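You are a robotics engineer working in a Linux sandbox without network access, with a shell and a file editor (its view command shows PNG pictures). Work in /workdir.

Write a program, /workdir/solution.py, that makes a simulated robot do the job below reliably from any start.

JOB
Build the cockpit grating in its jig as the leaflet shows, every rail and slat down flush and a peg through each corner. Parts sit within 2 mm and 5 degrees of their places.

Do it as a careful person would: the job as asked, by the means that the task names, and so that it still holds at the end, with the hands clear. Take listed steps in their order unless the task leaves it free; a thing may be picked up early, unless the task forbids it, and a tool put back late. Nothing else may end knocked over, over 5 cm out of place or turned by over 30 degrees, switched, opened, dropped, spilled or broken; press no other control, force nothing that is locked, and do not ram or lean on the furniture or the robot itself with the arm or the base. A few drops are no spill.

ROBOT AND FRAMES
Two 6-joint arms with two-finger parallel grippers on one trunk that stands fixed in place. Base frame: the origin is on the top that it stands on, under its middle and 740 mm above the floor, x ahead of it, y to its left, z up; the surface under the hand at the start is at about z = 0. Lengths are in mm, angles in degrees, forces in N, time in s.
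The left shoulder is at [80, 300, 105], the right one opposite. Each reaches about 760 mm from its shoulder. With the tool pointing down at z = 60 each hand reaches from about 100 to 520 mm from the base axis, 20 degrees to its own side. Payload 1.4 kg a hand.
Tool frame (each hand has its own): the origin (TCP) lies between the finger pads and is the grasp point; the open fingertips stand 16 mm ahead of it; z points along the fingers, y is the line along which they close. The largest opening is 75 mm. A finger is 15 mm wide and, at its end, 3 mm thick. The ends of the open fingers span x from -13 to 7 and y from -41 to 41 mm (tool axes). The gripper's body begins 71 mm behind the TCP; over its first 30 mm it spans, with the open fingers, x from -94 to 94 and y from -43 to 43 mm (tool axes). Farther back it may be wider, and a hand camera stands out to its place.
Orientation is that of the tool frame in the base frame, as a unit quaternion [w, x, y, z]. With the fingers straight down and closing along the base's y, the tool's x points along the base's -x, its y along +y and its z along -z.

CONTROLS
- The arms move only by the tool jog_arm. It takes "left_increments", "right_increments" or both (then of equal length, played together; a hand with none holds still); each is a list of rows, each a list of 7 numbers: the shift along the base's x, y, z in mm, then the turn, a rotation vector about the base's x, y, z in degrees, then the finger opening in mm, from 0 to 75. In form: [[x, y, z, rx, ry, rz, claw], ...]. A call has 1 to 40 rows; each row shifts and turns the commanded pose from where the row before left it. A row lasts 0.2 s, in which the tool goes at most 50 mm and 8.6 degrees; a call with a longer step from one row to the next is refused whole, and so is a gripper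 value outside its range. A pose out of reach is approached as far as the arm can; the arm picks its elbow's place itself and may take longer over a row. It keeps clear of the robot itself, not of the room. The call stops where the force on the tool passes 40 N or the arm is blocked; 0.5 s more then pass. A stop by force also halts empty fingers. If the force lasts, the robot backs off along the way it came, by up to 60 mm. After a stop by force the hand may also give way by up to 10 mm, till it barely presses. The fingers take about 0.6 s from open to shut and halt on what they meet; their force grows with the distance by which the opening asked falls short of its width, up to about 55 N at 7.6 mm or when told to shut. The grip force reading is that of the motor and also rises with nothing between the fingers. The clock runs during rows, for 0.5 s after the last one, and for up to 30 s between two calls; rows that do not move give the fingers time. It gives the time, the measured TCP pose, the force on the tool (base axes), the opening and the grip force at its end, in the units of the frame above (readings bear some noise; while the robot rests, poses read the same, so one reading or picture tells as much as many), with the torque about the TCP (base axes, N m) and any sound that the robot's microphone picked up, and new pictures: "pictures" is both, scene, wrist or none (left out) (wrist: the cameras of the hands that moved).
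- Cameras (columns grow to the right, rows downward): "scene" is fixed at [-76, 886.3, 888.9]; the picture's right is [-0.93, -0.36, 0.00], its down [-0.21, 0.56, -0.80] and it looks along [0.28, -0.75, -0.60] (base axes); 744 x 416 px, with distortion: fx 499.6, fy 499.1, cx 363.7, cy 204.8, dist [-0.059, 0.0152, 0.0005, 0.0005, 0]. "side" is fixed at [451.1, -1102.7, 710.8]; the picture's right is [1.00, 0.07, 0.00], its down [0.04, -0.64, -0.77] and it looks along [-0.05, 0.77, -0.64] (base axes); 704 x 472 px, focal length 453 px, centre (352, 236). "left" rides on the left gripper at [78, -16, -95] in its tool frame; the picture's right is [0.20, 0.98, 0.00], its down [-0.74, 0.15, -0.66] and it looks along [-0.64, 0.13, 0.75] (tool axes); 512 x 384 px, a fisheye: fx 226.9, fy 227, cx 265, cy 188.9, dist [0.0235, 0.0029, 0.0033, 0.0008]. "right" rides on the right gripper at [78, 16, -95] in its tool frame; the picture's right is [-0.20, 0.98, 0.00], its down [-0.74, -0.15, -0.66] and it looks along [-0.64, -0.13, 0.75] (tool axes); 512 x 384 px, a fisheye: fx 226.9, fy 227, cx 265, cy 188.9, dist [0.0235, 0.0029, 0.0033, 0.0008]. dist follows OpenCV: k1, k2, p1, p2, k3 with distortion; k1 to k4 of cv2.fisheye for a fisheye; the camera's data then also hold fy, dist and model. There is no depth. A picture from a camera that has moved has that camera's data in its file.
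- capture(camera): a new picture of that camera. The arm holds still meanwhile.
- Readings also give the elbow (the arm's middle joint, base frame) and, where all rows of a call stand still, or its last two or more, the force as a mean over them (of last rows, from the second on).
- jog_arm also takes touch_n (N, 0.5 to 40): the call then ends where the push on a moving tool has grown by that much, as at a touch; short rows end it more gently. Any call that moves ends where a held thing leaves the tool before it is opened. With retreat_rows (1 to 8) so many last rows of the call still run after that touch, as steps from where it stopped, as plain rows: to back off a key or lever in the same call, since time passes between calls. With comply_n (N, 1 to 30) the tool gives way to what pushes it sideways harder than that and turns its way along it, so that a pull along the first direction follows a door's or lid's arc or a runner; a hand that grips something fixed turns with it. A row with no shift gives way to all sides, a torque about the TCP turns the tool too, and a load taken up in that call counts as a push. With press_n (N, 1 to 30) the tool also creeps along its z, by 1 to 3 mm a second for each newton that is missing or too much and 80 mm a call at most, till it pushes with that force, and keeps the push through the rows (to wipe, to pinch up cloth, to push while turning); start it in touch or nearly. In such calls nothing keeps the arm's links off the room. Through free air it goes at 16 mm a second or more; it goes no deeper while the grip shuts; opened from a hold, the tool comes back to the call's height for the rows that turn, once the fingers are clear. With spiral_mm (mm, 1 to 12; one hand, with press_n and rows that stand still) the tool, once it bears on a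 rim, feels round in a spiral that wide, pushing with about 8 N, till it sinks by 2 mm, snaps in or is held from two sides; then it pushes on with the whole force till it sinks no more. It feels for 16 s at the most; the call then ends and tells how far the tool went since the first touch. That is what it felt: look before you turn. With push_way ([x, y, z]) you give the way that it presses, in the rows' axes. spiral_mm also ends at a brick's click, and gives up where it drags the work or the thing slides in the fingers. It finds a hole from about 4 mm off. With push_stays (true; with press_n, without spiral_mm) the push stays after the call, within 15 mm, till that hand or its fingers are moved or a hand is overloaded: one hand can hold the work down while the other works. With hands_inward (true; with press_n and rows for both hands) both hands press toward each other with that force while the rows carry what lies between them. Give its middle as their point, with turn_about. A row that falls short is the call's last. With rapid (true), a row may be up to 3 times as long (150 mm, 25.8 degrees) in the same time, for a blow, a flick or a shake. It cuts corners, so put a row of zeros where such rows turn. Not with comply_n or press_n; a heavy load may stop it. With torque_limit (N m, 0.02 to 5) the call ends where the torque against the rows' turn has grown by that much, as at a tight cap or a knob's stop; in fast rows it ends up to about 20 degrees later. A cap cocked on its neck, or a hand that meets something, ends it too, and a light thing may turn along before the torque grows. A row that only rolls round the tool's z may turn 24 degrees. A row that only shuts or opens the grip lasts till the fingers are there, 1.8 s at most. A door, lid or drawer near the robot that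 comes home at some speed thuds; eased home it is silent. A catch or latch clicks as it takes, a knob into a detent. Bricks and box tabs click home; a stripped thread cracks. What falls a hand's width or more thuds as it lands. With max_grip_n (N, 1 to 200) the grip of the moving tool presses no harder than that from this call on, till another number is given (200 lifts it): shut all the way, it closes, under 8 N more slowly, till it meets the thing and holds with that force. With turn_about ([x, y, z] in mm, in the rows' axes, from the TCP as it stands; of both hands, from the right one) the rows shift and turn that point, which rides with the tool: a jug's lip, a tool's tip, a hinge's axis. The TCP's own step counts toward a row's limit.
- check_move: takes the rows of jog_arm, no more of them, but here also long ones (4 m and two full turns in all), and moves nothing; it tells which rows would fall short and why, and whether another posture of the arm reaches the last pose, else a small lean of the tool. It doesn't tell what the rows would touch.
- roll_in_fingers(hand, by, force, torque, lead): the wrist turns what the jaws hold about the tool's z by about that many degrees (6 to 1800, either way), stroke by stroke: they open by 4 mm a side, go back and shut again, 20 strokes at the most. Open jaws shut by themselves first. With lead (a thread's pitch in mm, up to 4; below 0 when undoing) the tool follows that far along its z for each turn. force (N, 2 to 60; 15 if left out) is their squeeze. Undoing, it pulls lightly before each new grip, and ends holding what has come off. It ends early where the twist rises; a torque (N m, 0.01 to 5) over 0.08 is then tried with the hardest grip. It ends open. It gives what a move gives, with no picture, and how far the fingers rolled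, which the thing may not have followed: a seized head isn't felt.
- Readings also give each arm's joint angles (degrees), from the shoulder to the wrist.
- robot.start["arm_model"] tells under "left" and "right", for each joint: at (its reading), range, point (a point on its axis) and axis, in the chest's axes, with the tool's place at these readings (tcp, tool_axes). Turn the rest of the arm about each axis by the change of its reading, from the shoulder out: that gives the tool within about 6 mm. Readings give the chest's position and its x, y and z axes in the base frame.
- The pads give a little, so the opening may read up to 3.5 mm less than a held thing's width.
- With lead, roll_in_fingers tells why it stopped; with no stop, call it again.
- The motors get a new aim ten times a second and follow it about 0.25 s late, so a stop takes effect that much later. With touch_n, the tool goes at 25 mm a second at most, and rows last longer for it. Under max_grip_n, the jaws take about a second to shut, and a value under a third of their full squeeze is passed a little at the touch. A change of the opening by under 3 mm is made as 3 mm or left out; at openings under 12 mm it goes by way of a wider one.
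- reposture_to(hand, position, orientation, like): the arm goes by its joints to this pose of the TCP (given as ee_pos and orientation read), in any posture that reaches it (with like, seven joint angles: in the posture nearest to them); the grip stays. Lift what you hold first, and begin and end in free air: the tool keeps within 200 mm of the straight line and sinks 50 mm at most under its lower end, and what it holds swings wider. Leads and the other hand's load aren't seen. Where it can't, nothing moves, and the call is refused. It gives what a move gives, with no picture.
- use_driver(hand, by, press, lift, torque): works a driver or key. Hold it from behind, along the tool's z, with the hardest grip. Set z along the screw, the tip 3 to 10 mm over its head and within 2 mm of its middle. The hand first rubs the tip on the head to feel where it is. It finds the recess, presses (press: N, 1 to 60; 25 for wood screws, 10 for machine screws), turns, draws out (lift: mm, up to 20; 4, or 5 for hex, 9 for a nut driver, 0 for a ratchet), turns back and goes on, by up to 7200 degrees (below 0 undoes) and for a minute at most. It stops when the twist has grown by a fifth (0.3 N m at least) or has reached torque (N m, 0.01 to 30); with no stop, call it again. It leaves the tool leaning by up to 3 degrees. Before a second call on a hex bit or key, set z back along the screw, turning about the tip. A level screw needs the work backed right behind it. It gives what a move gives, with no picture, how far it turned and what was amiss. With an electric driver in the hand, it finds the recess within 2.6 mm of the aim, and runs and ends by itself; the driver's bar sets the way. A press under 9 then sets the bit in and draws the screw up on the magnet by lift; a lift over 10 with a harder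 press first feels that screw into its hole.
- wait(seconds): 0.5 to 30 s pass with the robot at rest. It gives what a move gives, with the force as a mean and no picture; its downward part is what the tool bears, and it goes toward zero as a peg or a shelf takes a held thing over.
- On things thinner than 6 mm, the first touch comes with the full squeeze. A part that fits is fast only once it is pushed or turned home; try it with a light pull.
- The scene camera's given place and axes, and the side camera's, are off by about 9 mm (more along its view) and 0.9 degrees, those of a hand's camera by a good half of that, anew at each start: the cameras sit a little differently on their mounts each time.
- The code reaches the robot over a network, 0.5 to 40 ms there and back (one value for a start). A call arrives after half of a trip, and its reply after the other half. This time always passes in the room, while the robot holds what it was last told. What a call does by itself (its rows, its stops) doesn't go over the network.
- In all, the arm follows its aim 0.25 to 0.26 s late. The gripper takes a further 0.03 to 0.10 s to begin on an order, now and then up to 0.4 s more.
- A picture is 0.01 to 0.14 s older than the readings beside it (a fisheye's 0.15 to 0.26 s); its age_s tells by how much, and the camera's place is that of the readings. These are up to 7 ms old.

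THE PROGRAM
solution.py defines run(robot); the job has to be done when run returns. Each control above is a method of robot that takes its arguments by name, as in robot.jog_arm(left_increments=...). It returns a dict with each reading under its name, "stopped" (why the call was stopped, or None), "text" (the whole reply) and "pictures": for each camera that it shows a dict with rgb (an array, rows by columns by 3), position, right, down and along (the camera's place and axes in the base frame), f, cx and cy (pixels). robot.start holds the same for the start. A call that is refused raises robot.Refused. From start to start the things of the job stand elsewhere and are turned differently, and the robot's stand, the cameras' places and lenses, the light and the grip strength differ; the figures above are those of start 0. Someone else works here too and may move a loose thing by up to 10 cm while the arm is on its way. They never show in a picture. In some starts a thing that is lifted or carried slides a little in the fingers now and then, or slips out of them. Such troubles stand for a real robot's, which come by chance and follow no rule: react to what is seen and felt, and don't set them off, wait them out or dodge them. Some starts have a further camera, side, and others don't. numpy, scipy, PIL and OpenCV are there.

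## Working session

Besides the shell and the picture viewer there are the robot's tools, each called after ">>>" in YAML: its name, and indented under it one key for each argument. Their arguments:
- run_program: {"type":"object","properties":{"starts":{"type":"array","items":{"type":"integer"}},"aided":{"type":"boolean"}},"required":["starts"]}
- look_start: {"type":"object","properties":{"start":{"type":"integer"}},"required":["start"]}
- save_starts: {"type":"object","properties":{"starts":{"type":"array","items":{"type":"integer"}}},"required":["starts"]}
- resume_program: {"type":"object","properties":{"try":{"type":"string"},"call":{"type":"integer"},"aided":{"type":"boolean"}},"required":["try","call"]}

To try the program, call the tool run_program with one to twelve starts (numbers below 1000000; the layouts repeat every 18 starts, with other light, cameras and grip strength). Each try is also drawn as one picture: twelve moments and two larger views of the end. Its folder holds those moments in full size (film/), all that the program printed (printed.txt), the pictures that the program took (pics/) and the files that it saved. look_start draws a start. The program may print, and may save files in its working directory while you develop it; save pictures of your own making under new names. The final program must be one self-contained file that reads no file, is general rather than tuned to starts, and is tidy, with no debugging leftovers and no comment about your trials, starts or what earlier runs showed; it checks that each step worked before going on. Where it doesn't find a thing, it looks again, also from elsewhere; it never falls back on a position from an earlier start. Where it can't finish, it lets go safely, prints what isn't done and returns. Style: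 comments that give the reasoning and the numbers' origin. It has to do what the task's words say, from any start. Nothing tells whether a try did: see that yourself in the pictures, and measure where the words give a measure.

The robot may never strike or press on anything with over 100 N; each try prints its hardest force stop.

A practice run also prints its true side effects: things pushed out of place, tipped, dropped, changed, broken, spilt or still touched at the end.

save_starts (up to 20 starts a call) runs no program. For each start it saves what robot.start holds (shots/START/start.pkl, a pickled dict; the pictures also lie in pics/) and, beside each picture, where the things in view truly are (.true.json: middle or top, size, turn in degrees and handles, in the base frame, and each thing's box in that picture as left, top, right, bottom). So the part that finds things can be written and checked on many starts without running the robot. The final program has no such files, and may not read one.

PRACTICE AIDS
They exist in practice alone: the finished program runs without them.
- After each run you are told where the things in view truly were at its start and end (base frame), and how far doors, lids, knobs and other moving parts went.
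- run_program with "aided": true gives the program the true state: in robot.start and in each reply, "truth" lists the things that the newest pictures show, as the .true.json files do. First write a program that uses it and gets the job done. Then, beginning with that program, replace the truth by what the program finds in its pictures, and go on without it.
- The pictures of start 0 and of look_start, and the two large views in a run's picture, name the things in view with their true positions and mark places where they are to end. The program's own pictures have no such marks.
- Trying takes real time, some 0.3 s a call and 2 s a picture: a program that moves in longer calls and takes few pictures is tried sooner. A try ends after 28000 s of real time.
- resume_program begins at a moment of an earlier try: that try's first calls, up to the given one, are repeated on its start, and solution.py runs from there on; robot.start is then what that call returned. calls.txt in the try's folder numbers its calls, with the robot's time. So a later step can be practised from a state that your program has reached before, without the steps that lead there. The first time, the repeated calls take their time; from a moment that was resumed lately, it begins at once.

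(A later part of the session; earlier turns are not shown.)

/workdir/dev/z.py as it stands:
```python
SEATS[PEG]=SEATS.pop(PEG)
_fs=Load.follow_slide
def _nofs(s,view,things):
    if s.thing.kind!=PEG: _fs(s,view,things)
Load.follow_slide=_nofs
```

View /tmp/a.png

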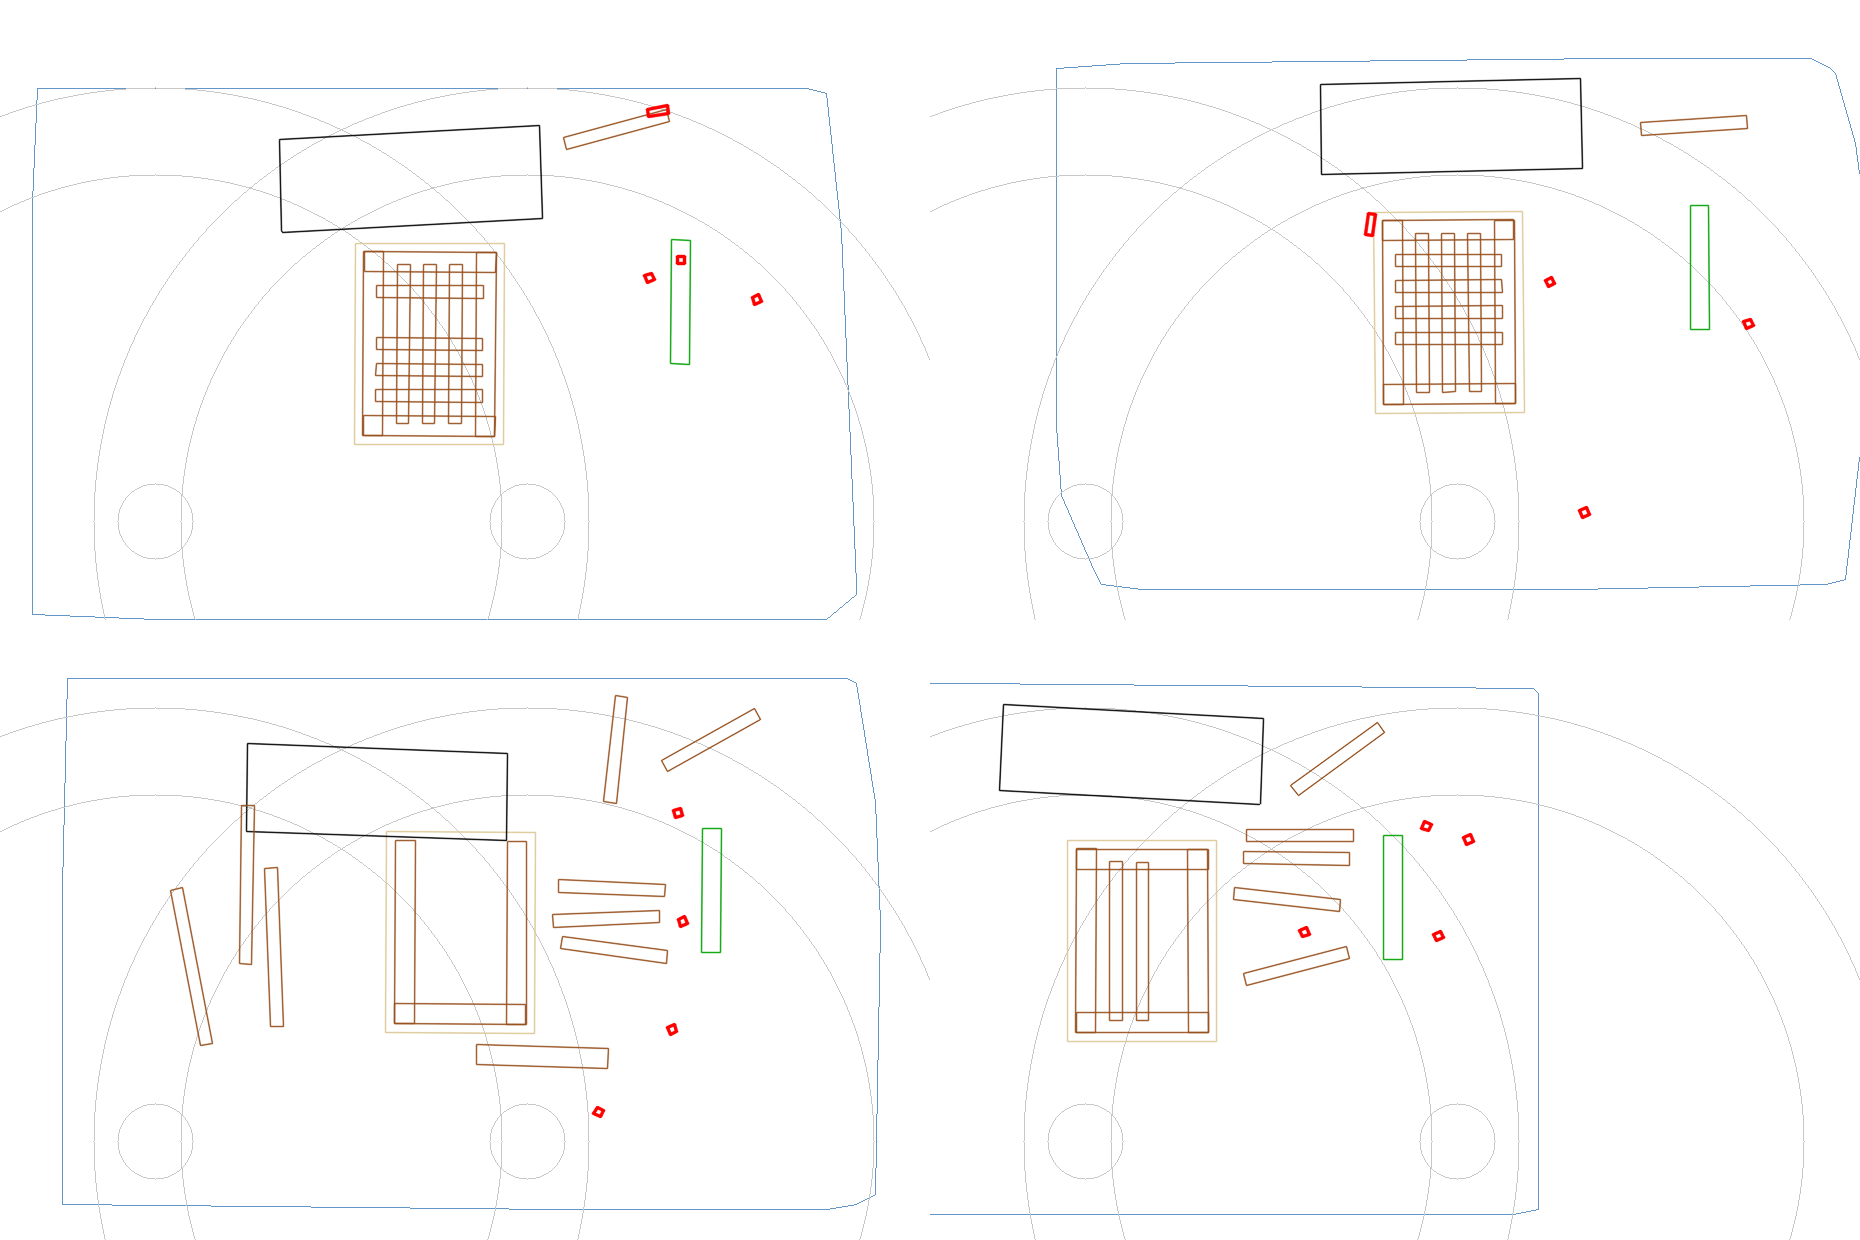

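```bash
cd /workdir && wc -l src/*.py dev/trace.py dev/z.py
```

```text
   236 src/10_frames.py
   244 src/20_shapes.py
   330 src/30_vision.py
   152 src/40_scene.py
   270 src/45_search.py
   159 src/50_arm.py
   139 src/55_room.py
   242 src/60_plan.py
    67 src/65_fitting.py
   378 src/70_job.py
   108 dev/trace.py
     5 dev/z.py
  2330 total
```

```bash
cd /workdir && cat src/70_job.py
```

```text
# ---------------------------------------------------------------- the job

HOVER = 55.0                       # over a grip or a seat: the highest thing, a seated peg, stands 46 mm high
OUTWARD = {"left": 1, "right": -1}


def parked(hand):
    """Folded and turned away from the other arm's work."""
    return np.array([80 * OUTWARD[hand], -10, 10, -10, 0, 0]) * DEG


class Job:
    """Does one step at a time, always the one that the scene as last seen calls for."""

    def __init__(self, robot):
        self.robot, self.scene = robot, Scene()
        self.arms = {hand: Arm(robot, self.scene.calibrations[hand]) for hand in HANDS}
        self.planner = Planner(self.scene)
        # Places where something went missing or couldn't be made out.
        self.leads = []
        self.trip, self.active, self.surveys = None, None, 0
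        self.finger_pictures = {hand: [robot.start["pictures"][hand]["rgb"]] for hand in HANDS}

    # ------------------------------------------------------------ moving

    def rise(self, arm):
        """Go straight up till fingers and load are above all that stands on the bench."""
        points = apply(arm.hold, arm.load.thing.box) if arm.load else TIP[None]
        height = HOVER + 5 - apply(arm.tool, points)[:, 2].min()
        if height > 8:
            start = arm.tool
            arm.follow([arm.joints(arm.raised(start, share * height)) for share in (0.2, 0.4, 0.7, 1)], 14)

    def travel(self, arm, goal, claw=None):
        if self.active not in (None, arm):
            self.park(self.active)
        self.active = arm
        self.rise(arm)
        arm.drift = np.eye(4)
        opening = arm.opening if claw is None else max(claw, arm.opening)
        arm.follow(Room(self.scene).route(arm, goal, opening / 2), claw=claw)

    def park(self, arm):
        self.travel(arm, parked(arm.hand))
        self.active = None

    # ------------------------------------------------------------ looking

    def look(self, arm, slack=1.0):
        """Learn from a picture. Parts that should be plain to see but aren't are given up, to be sought anew."""
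        view = arm.view()
        learnt = self.scene.observe(view, arm.load, slack=slack) or self.scene.observe(view, arm.load, 4, 3 * slack)
        arm.drift = view.T @ inverse(arm.calibration.camera(arm.q, arm.way)) if learnt else np.eye(4)
        for thing in self.scene.of_kind(*SEATS) if view.edges else ():
            share, count = view.edges.agreement(thing)
            if share < 0.3 and count > (12 if thing.kind == PEG else 30) and view.sight_of(thing) > 0.6 and thing.seat is None:
                self.lose(thing)
        return view

    def lose(self, thing):
        self.leads.append(thing.centre)
        self.scene.remove(thing)

    def look_before_acting(self, arm):
        self.look(arm)
        if self.leads:
            raise Mishap("something has been moved")

    def learn_fingers(self, arm):
        """Tie the camera to the fingers, once pictures against different backgrounds show both tips."""
        pictures = self.finger_pictures[arm.hand]
        arm.grip(75)
        view = arm.view()
        pictures.append(view.rgb)
        tips = find_fingertips(pictures, view.lens, arm.calibration.mount(), arm.opening) if len(pictures) > 2 else None
        if tips is not None:
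            self.scene.learn_mount(arm.hand, view.lens, tips, arm.opening)
            del self.finger_pictures[arm.hand]

    def sweep(self, arm):
        """Eight pictures straight down from 350 mm, round the arm's base; each survey takes them from other places."""
        views, out, offset = [], OUTWARD[arm.hand], (0, 15, -15)[self.surveys % 3]
        for side, turn in ((1, 85), (1, 40), (1, -5), (1, -50), (-1, -45), (-1, 0), (-1, 45), (-1, 90)):
            q = np.array([(turn + offset) * out, 10, -8, -6, 36 * side * out, -90 * side * out]) * DEG
            if self.scene.bench is None:
                arm.follow([q])
            else:
                self.travel(arm, q)
            if arm.hand in self.finger_pictures and len(views) >= 2:
                self.learn_fingers(arm)
            # Shut fingers hide far less.
            if arm.claw:
                arm.grip(0)
            views.append(arm.view())
        return views

    def first_survey(self):
        """Before anything is known, the arms move only high above the bench."""
        scene, views = self.scene, []
        for arm in self.arms.values():
            arm.follow([np.r_[arm.q[0], np.array([10, -8, -6]) * DEG, arm.q[4:]], parked(arm.hand)])
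        for arm in self.arms.values():
            views += self.sweep(arm)
            arm.follow([parked(arm.hand)])
        self.surveys += 1
        for view in views:
            view.reset()
        calibrate_on_jig(scene, views)
        if scene.jig:
            for view in sorted(views, key=lambda view: -view.sight_of(scene.jig)):
                scene.observe(view, tries=2)
            for view in views:
                view.reset()
            find_leaflet(scene, views)
            find_bench(scene, views)
            self.leads = find_parts(scene, views)
            # Each part, seen from several sides, improves the calibration far from the jig.
            for view in views:
                scene.observe(view)

    def survey(self):
        views = [view for arm in self.arms.values() for view in self.sweep(arm)]
        self.surveys += 1
        for view in views:
            self.scene.observe(view, tries=2)
        if self.scene.absent(LEAFLET):
            find_leaflet(self.scene, views)
        self.leads = find_parts(self.scene, views)

    def inspect(self, place):
        """Look for absent parts round a place, from one side after another."""
        views = []
        for hand, q in self.planner.viewpoints(place * [1, 1, 0], 3):
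            self.travel(self.arms[hand], q, claw=0)
            views.append(self.look(self.arms[hand]))
            if len(views) > 1:
                find_parts(self.scene, views)
                if not any(map(self.scene.absent, SEATS)):
                    break

    # ------------------------------------------------------------ handling

    def fetch(self, trip):
        arm, thing = self.arms[trip.hand], trip.thing

        def goal():
            return thing.T @ trip.turn @ trip.grip

        def opening():
            costs, gaps = Room(self.scene, thing).rate(arm.hand, goal()[None], trip.width)
            if not np.isfinite(costs[0]):
                raise Mishap("there is less room for the hand than it seemed")
            return trip.width + 2 * gaps[0]

        self.travel(arm, arm.calibration.joints(arm.raised(goal(), HOVER)), opening())
        self.look_before_acting(arm)
        arm.glide(arm.raised(goal(), 26), 15, within=3)
        self.look_before_acting(arm)
        claw = opening()
        if claw != arm.claw:
            arm.grip(claw)
        # The fingers' gap is what the hand may be off by as it passes the part's top.
        arm.glide(arm.raised(goal(), 20), 8, within=(claw - trip.width) / 5)
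        arm.glide(goal(), 7, within=1.3)
        if arm.miss(goal()) > 4:
            raise Mishap("the fingers were held up")
        arm.grip(0)
        # The pads give by up to 3.5 mm.
        if not -4 < arm.opening - trip.width < 3:
            arm.grip(claw)
            self.scene.loosen(thing, ON_THE_BENCH * 2)
            raise Mishap("the grip missed")
        # The squeeze has centred the part and squared it with the pads.
        planned = inverse(trip.grip)
        twist = twist_between(planned, inverse(arm.tool) @ thing.T @ trip.turn, TIP) * [0, 1, 0, 1, 0, 1]
        self.scene.remove(thing)
        self.trip, arm.load = trip, Load(thing, arm.calibration.mount(), motion(twist, TIP) @ planned, trip.width)
        self.rise(arm)
        self.look(arm)

    def deliver(self, arm):
        """Take the load to its seat or a step nearer; failing that to any free spot, crooked as it may be held."""
        planner, trip, shun = self.planner, self.trip, [*self.leads, *self.trip.shun]
        choice = planner.destination(arm, trip, shun)
        if not choice:
            places, values, _ = planner.onward(Room(self.scene), arm.load.thing.kind, 900, False)
            seats = planner.open_seats(arm.load.thing.kind)
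            trip = trip._replace(places=places[len(seats):], values=np.minimum(values[len(seats):], 50), seats=[])
            choice = (planner.destination(arm, trip, shun, lift=6)
                      or planner.destination(arm, trip, shun, trip.grip @ arm.hold, lift=15))
        if not choice:
            raise Mishap("there is no place for the part")
        place, gap, number = choice
        if number is None:
            self.set_down(arm, place, gap)
        else:
            self.put_in(arm, place, gap, number)

    def bring(self, arm, place):
        self.travel(arm, arm.calibration.joints(arm.raised(place @ inverse(arm.hold), HOVER)))
        self.look(arm)

    def let_go(self, arm, gap, T, doubt):
        """Open the fingers on a part that then rests about at T, and look at it from above."""
        thing, width = arm.load.thing, arm.load.width
        arm.relax()
        arm.load, thing.T = None, T
        self.scene.add(thing, doubt)
        arm.grip(width + 2 * gap)
        self.rise(arm)
        self.look(arm)

    def set_down(self, arm, place, gap):
        known = len(self.leads)
        self.bring(arm, place)
        if len(self.leads) > known:
            raise Mishap("something has been moved")
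        tool, thing = place @ inverse(arm.hold), arm.load.thing
        arm.glide(arm.raised(tool, 8), 14, within=3)
        arm.work([(shift(z=-1) @ tool, apply(tool, TIP), (0, 0, force), 3) for force in (0, -1.5)])
        T = shift(*((arm.tool @ arm.hold)[:2, 3] - place[:2, 3])) @ place
        self.let_go(arm, gap, T, ON_THE_BENCH)

    def misfit(self, thing, number):
        """How far a part's corners are from their places in a seat: the most sideways, and the most upward."""
        turns = GRIPS[thing.kind].turns
        points = thing.box * [0, 0, 1] if thing.kind == PEG else thing.box
        offsets = apply(inverse(self.scene.jig.T) @ thing.T, points) - apply(SEATS[thing.kind][number] @ turns, points)
        offset = offsets[np.abs(offsets).sum((1, 2)).argmin()]
        return np.abs(offset[:, :2]).max(), offset[:, 2].max()

    def mirrors(self, arm, place):
        """The signs with which there is room for the fitting, those first that suit the grip and the arm's reach."""
        kind, room, costs = arm.load.thing.kind, Room(self.scene), {}
        # A short rail has a wall only on its inner side till it is nearly down.
        for mirror in itertools.product((1, -1), (-1,) if kind == SHORT_RAIL else (1, -1)):
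            tools = np.array([place @ offset for offset, _, _ in fitting_steps(kind, *mirror)]) @ inverse(arm.hold)
            q = arm.calibration.joints(tools)
            head = np.nan_to_num(room.headroom(arm.hand, q, tools, arm.opening / 2)).min()
            # With the low end on the grip's side, the press has less leverage to pivot the part in the fingers.
            leverage = mirror[1] < 0 if kind == PEG else mirror[0] * apply(inverse(arm.hold), TIP)[0] > 0
            if head > -2 and joint_room(q).min() > -DEG:
                costs[mirror] = 2 * ramp(joint_room(q).min(), 10 * DEG, 0) + 3 * ramp(head, 10, 0) + leverage
        return sorted(costs, key=costs.get)

    @staticmethod
    def run_steps(arm, place, steps):
        arm.work([(place @ offset @ inverse(arm.hold), (place @ offset)[:3, 3], place[:3, :3] @ force, rows)
                  for offset, force, rows in steps])

    def work_in(self, arm, place, mirror):
        steps, thing = fitting_steps(arm.load.thing.kind, *mirror), arm.load.thing
        # The tilted part's low corner hangs below its middle.
        touch = steps[0][0]
        dip = -(thing.box @ touch[:3, :3].T)[:, 2].min()
        arm.glide(arm.raised(place @ touch @ inverse(arm.hold), dip + 10), 12, within=2.5)
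        self.look(arm)
        if mirror not in self.mirrors(arm, place):
            return
        arm.glide(arm.raised(place @ touch @ inverse(arm.hold), dip + 3), 6, within=1.3)
        self.run_steps(arm, place, [(touch, np.zeros(3), 3), *steps])
        for angle in np.arange(1, 6) * 0.8 * np.pi if thing.kind == PEG else ():
            if 5 < (inverse(place) @ arm.tool @ arm.hold)[2, 3] < HALF + 5:
                self.run_steps(arm, place, as_steps(peck(angle)))

    def put_in(self, arm, place, gap, number):
        thing = arm.load.thing
        place = shift(z=(self.scene.jig.T @ SEATS[thing.kind][number])[2, 3] - min(apply(place, thing.box)[:, 2])) @ place
        jig = self.scene.jig.T
        self.bring(arm, place)
        for mirror in (self.mirrors(arm, place) * 4)[:4]:
            self.work_in(arm, self.scene.jig.T @ inverse(jig) @ place, mirror)
            # Under strain the joints' play puts the hand some millimetres off its readings.
            self.look(arm, slack=6)
            sideways, high = self.misfit(thing, number)
            # The fingertips meet the rail before a peg is quite down.
            if (sideways < 7 and high < 6.5) if thing.kind == PEG else (sideways < 3 and high < 3.5):
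                break
            arm.relax()
            arm.drift = np.eye(4)
            self.rise(arm)
        else:
            self.planner.failures.append((arm.hand, place @ inverse(arm.hold)))
            self.trip.values[:len(self.trip.seats)] = np.inf
            raise Mishap("the part doesn't go in")
        self.let_go(arm, gap, self.scene.jig.T @ inverse(jig) @ place, spread(0.7, [1, 1, 2]))
        if thing in self.scene.things:
            self.accept(thing, number)

    def accept(self, thing, number):
        """Count a part as seated if it is seen flush; the jig's play is then all that it can be off by."""
        sideways, high = self.misfit(thing, number)
        if sideways < 3 and high < (4 if thing.kind == PEG else 2.5):
            thing.seat = number
            seats = self.scene.jig.T @ SEATS[thing.kind][number] @ GRIPS[thing.kind].turns
            thing.T = seats[np.abs((seats - thing.T) * [50, 50, 50, 1]).sum((1, 2)).argmin()]
            self.scene.tie(thing, self.scene.jig, spread([0.05, 0.05, 0.15], [0.3, 0.3, 0.1]))

    def swing(self, push):
        """Hook a bar with the shut fingers and draw one end of it round, so that it can be gripped."""
        arm, thing = self.arms[push.hand], push.thing
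        self.travel(arm, arm.calibration.joints(arm.raised(thing.T @ push.tools[0], HOVER)), claw=0)
        self.look_before_acting(arm)
        arm.glide(arm.raised(thing.T @ push.tools[0], 22), 12, within=3)
        self.look_before_acting(arm)
        tools = thing.T @ push.tools
        arm.glide(arm.raised(tools[0], 5), 7, within=2.5)
        thing.T = push.end
        self.lose(thing)
        # Pressing harder than 2 N rolls the bar over.
        arm.work([(T, apply(T, TIP), (0, 0, -1.0), 4) for T in tools])
        arm.glide(arm.raised(blend(tools[-1], tools[-2], 0.5), 12), 8)

    # ------------------------------------------------------------ the whole

    def unseated(self, kind):
        return [thing for thing in self.scene.of_kind(kind) if thing.seat is None]

    def advance(self, kind):
        """Bring one part of this kind nearer to its seat. False if there is no way to."""
        things, planner = self.unseated(kind), self.planner
        ways = (lambda: planner.trip(things), lambda: planner.trip(things, 12 * DEG, seating=False),
                lambda: kind != PEG and planner.push(things), lambda: planner.clearing(things),
                lambda: planner.trip(things, 22 * DEG, seating=False))
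        plan = next(filter(None, (way() for way in ways)), None) if things else None
        if isinstance(plan, Trip):
            self.fetch(plan)
        elif plan:
            self.swing(plan)
        return bool(plan)

    def step(self):
        """Do what is next. False when all is done or nothing more can be."""
        scene = self.scene
        absent = any(map(scene.absent, SEATS))
        kind = next(filter(self.planner.open_seats, SEATS), None)
        if not scene.jig:
            self.first_survey()
            return self.surveys < 3 or scene.jig
        if self.active and self.active.load:
            self.deliver(self.active)
        elif self.leads:
            place = self.leads.pop()
            if absent:
                self.inspect(place)
        elif not kind:
            return False
        elif absent and self.surveys < 2 or not self.advance(kind):
            if not scene.absent(kind) or self.surveys > 5:
                return False
            self.survey()
        return True

    def recover(self):
        """After a mishap: note a dropped part, and keep the next plan from repeating the same move."""
        arm = self.active
        if arm and arm.load and arm.opening < arm.load.width - 5:
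            self.leads.append(apply(arm.tool @ arm.hold, arm.load.thing.middle))
            arm.load = None
        elif arm and not self.leads:
            self.planner.failures.append((arm.hand, arm.tool))

    def run(self):
        # The job takes about 40 steps when nothing goes wrong.
        for _ in range(160):
            try:
                if not self.step():
                    break
            except (Mishap, self.robot.Refused):
                self.recover()
        if self.active:
            self.park(self.active)
        left = [f"{len(self.planner.open_seats(kind))} x {kind}" for kind in SEATS if self.planner.open_seats(kind)]
        print("Not done: " + ", ".join(left) if left else "The grating is built.")


def run(robot):
    Job(robot).run()
```

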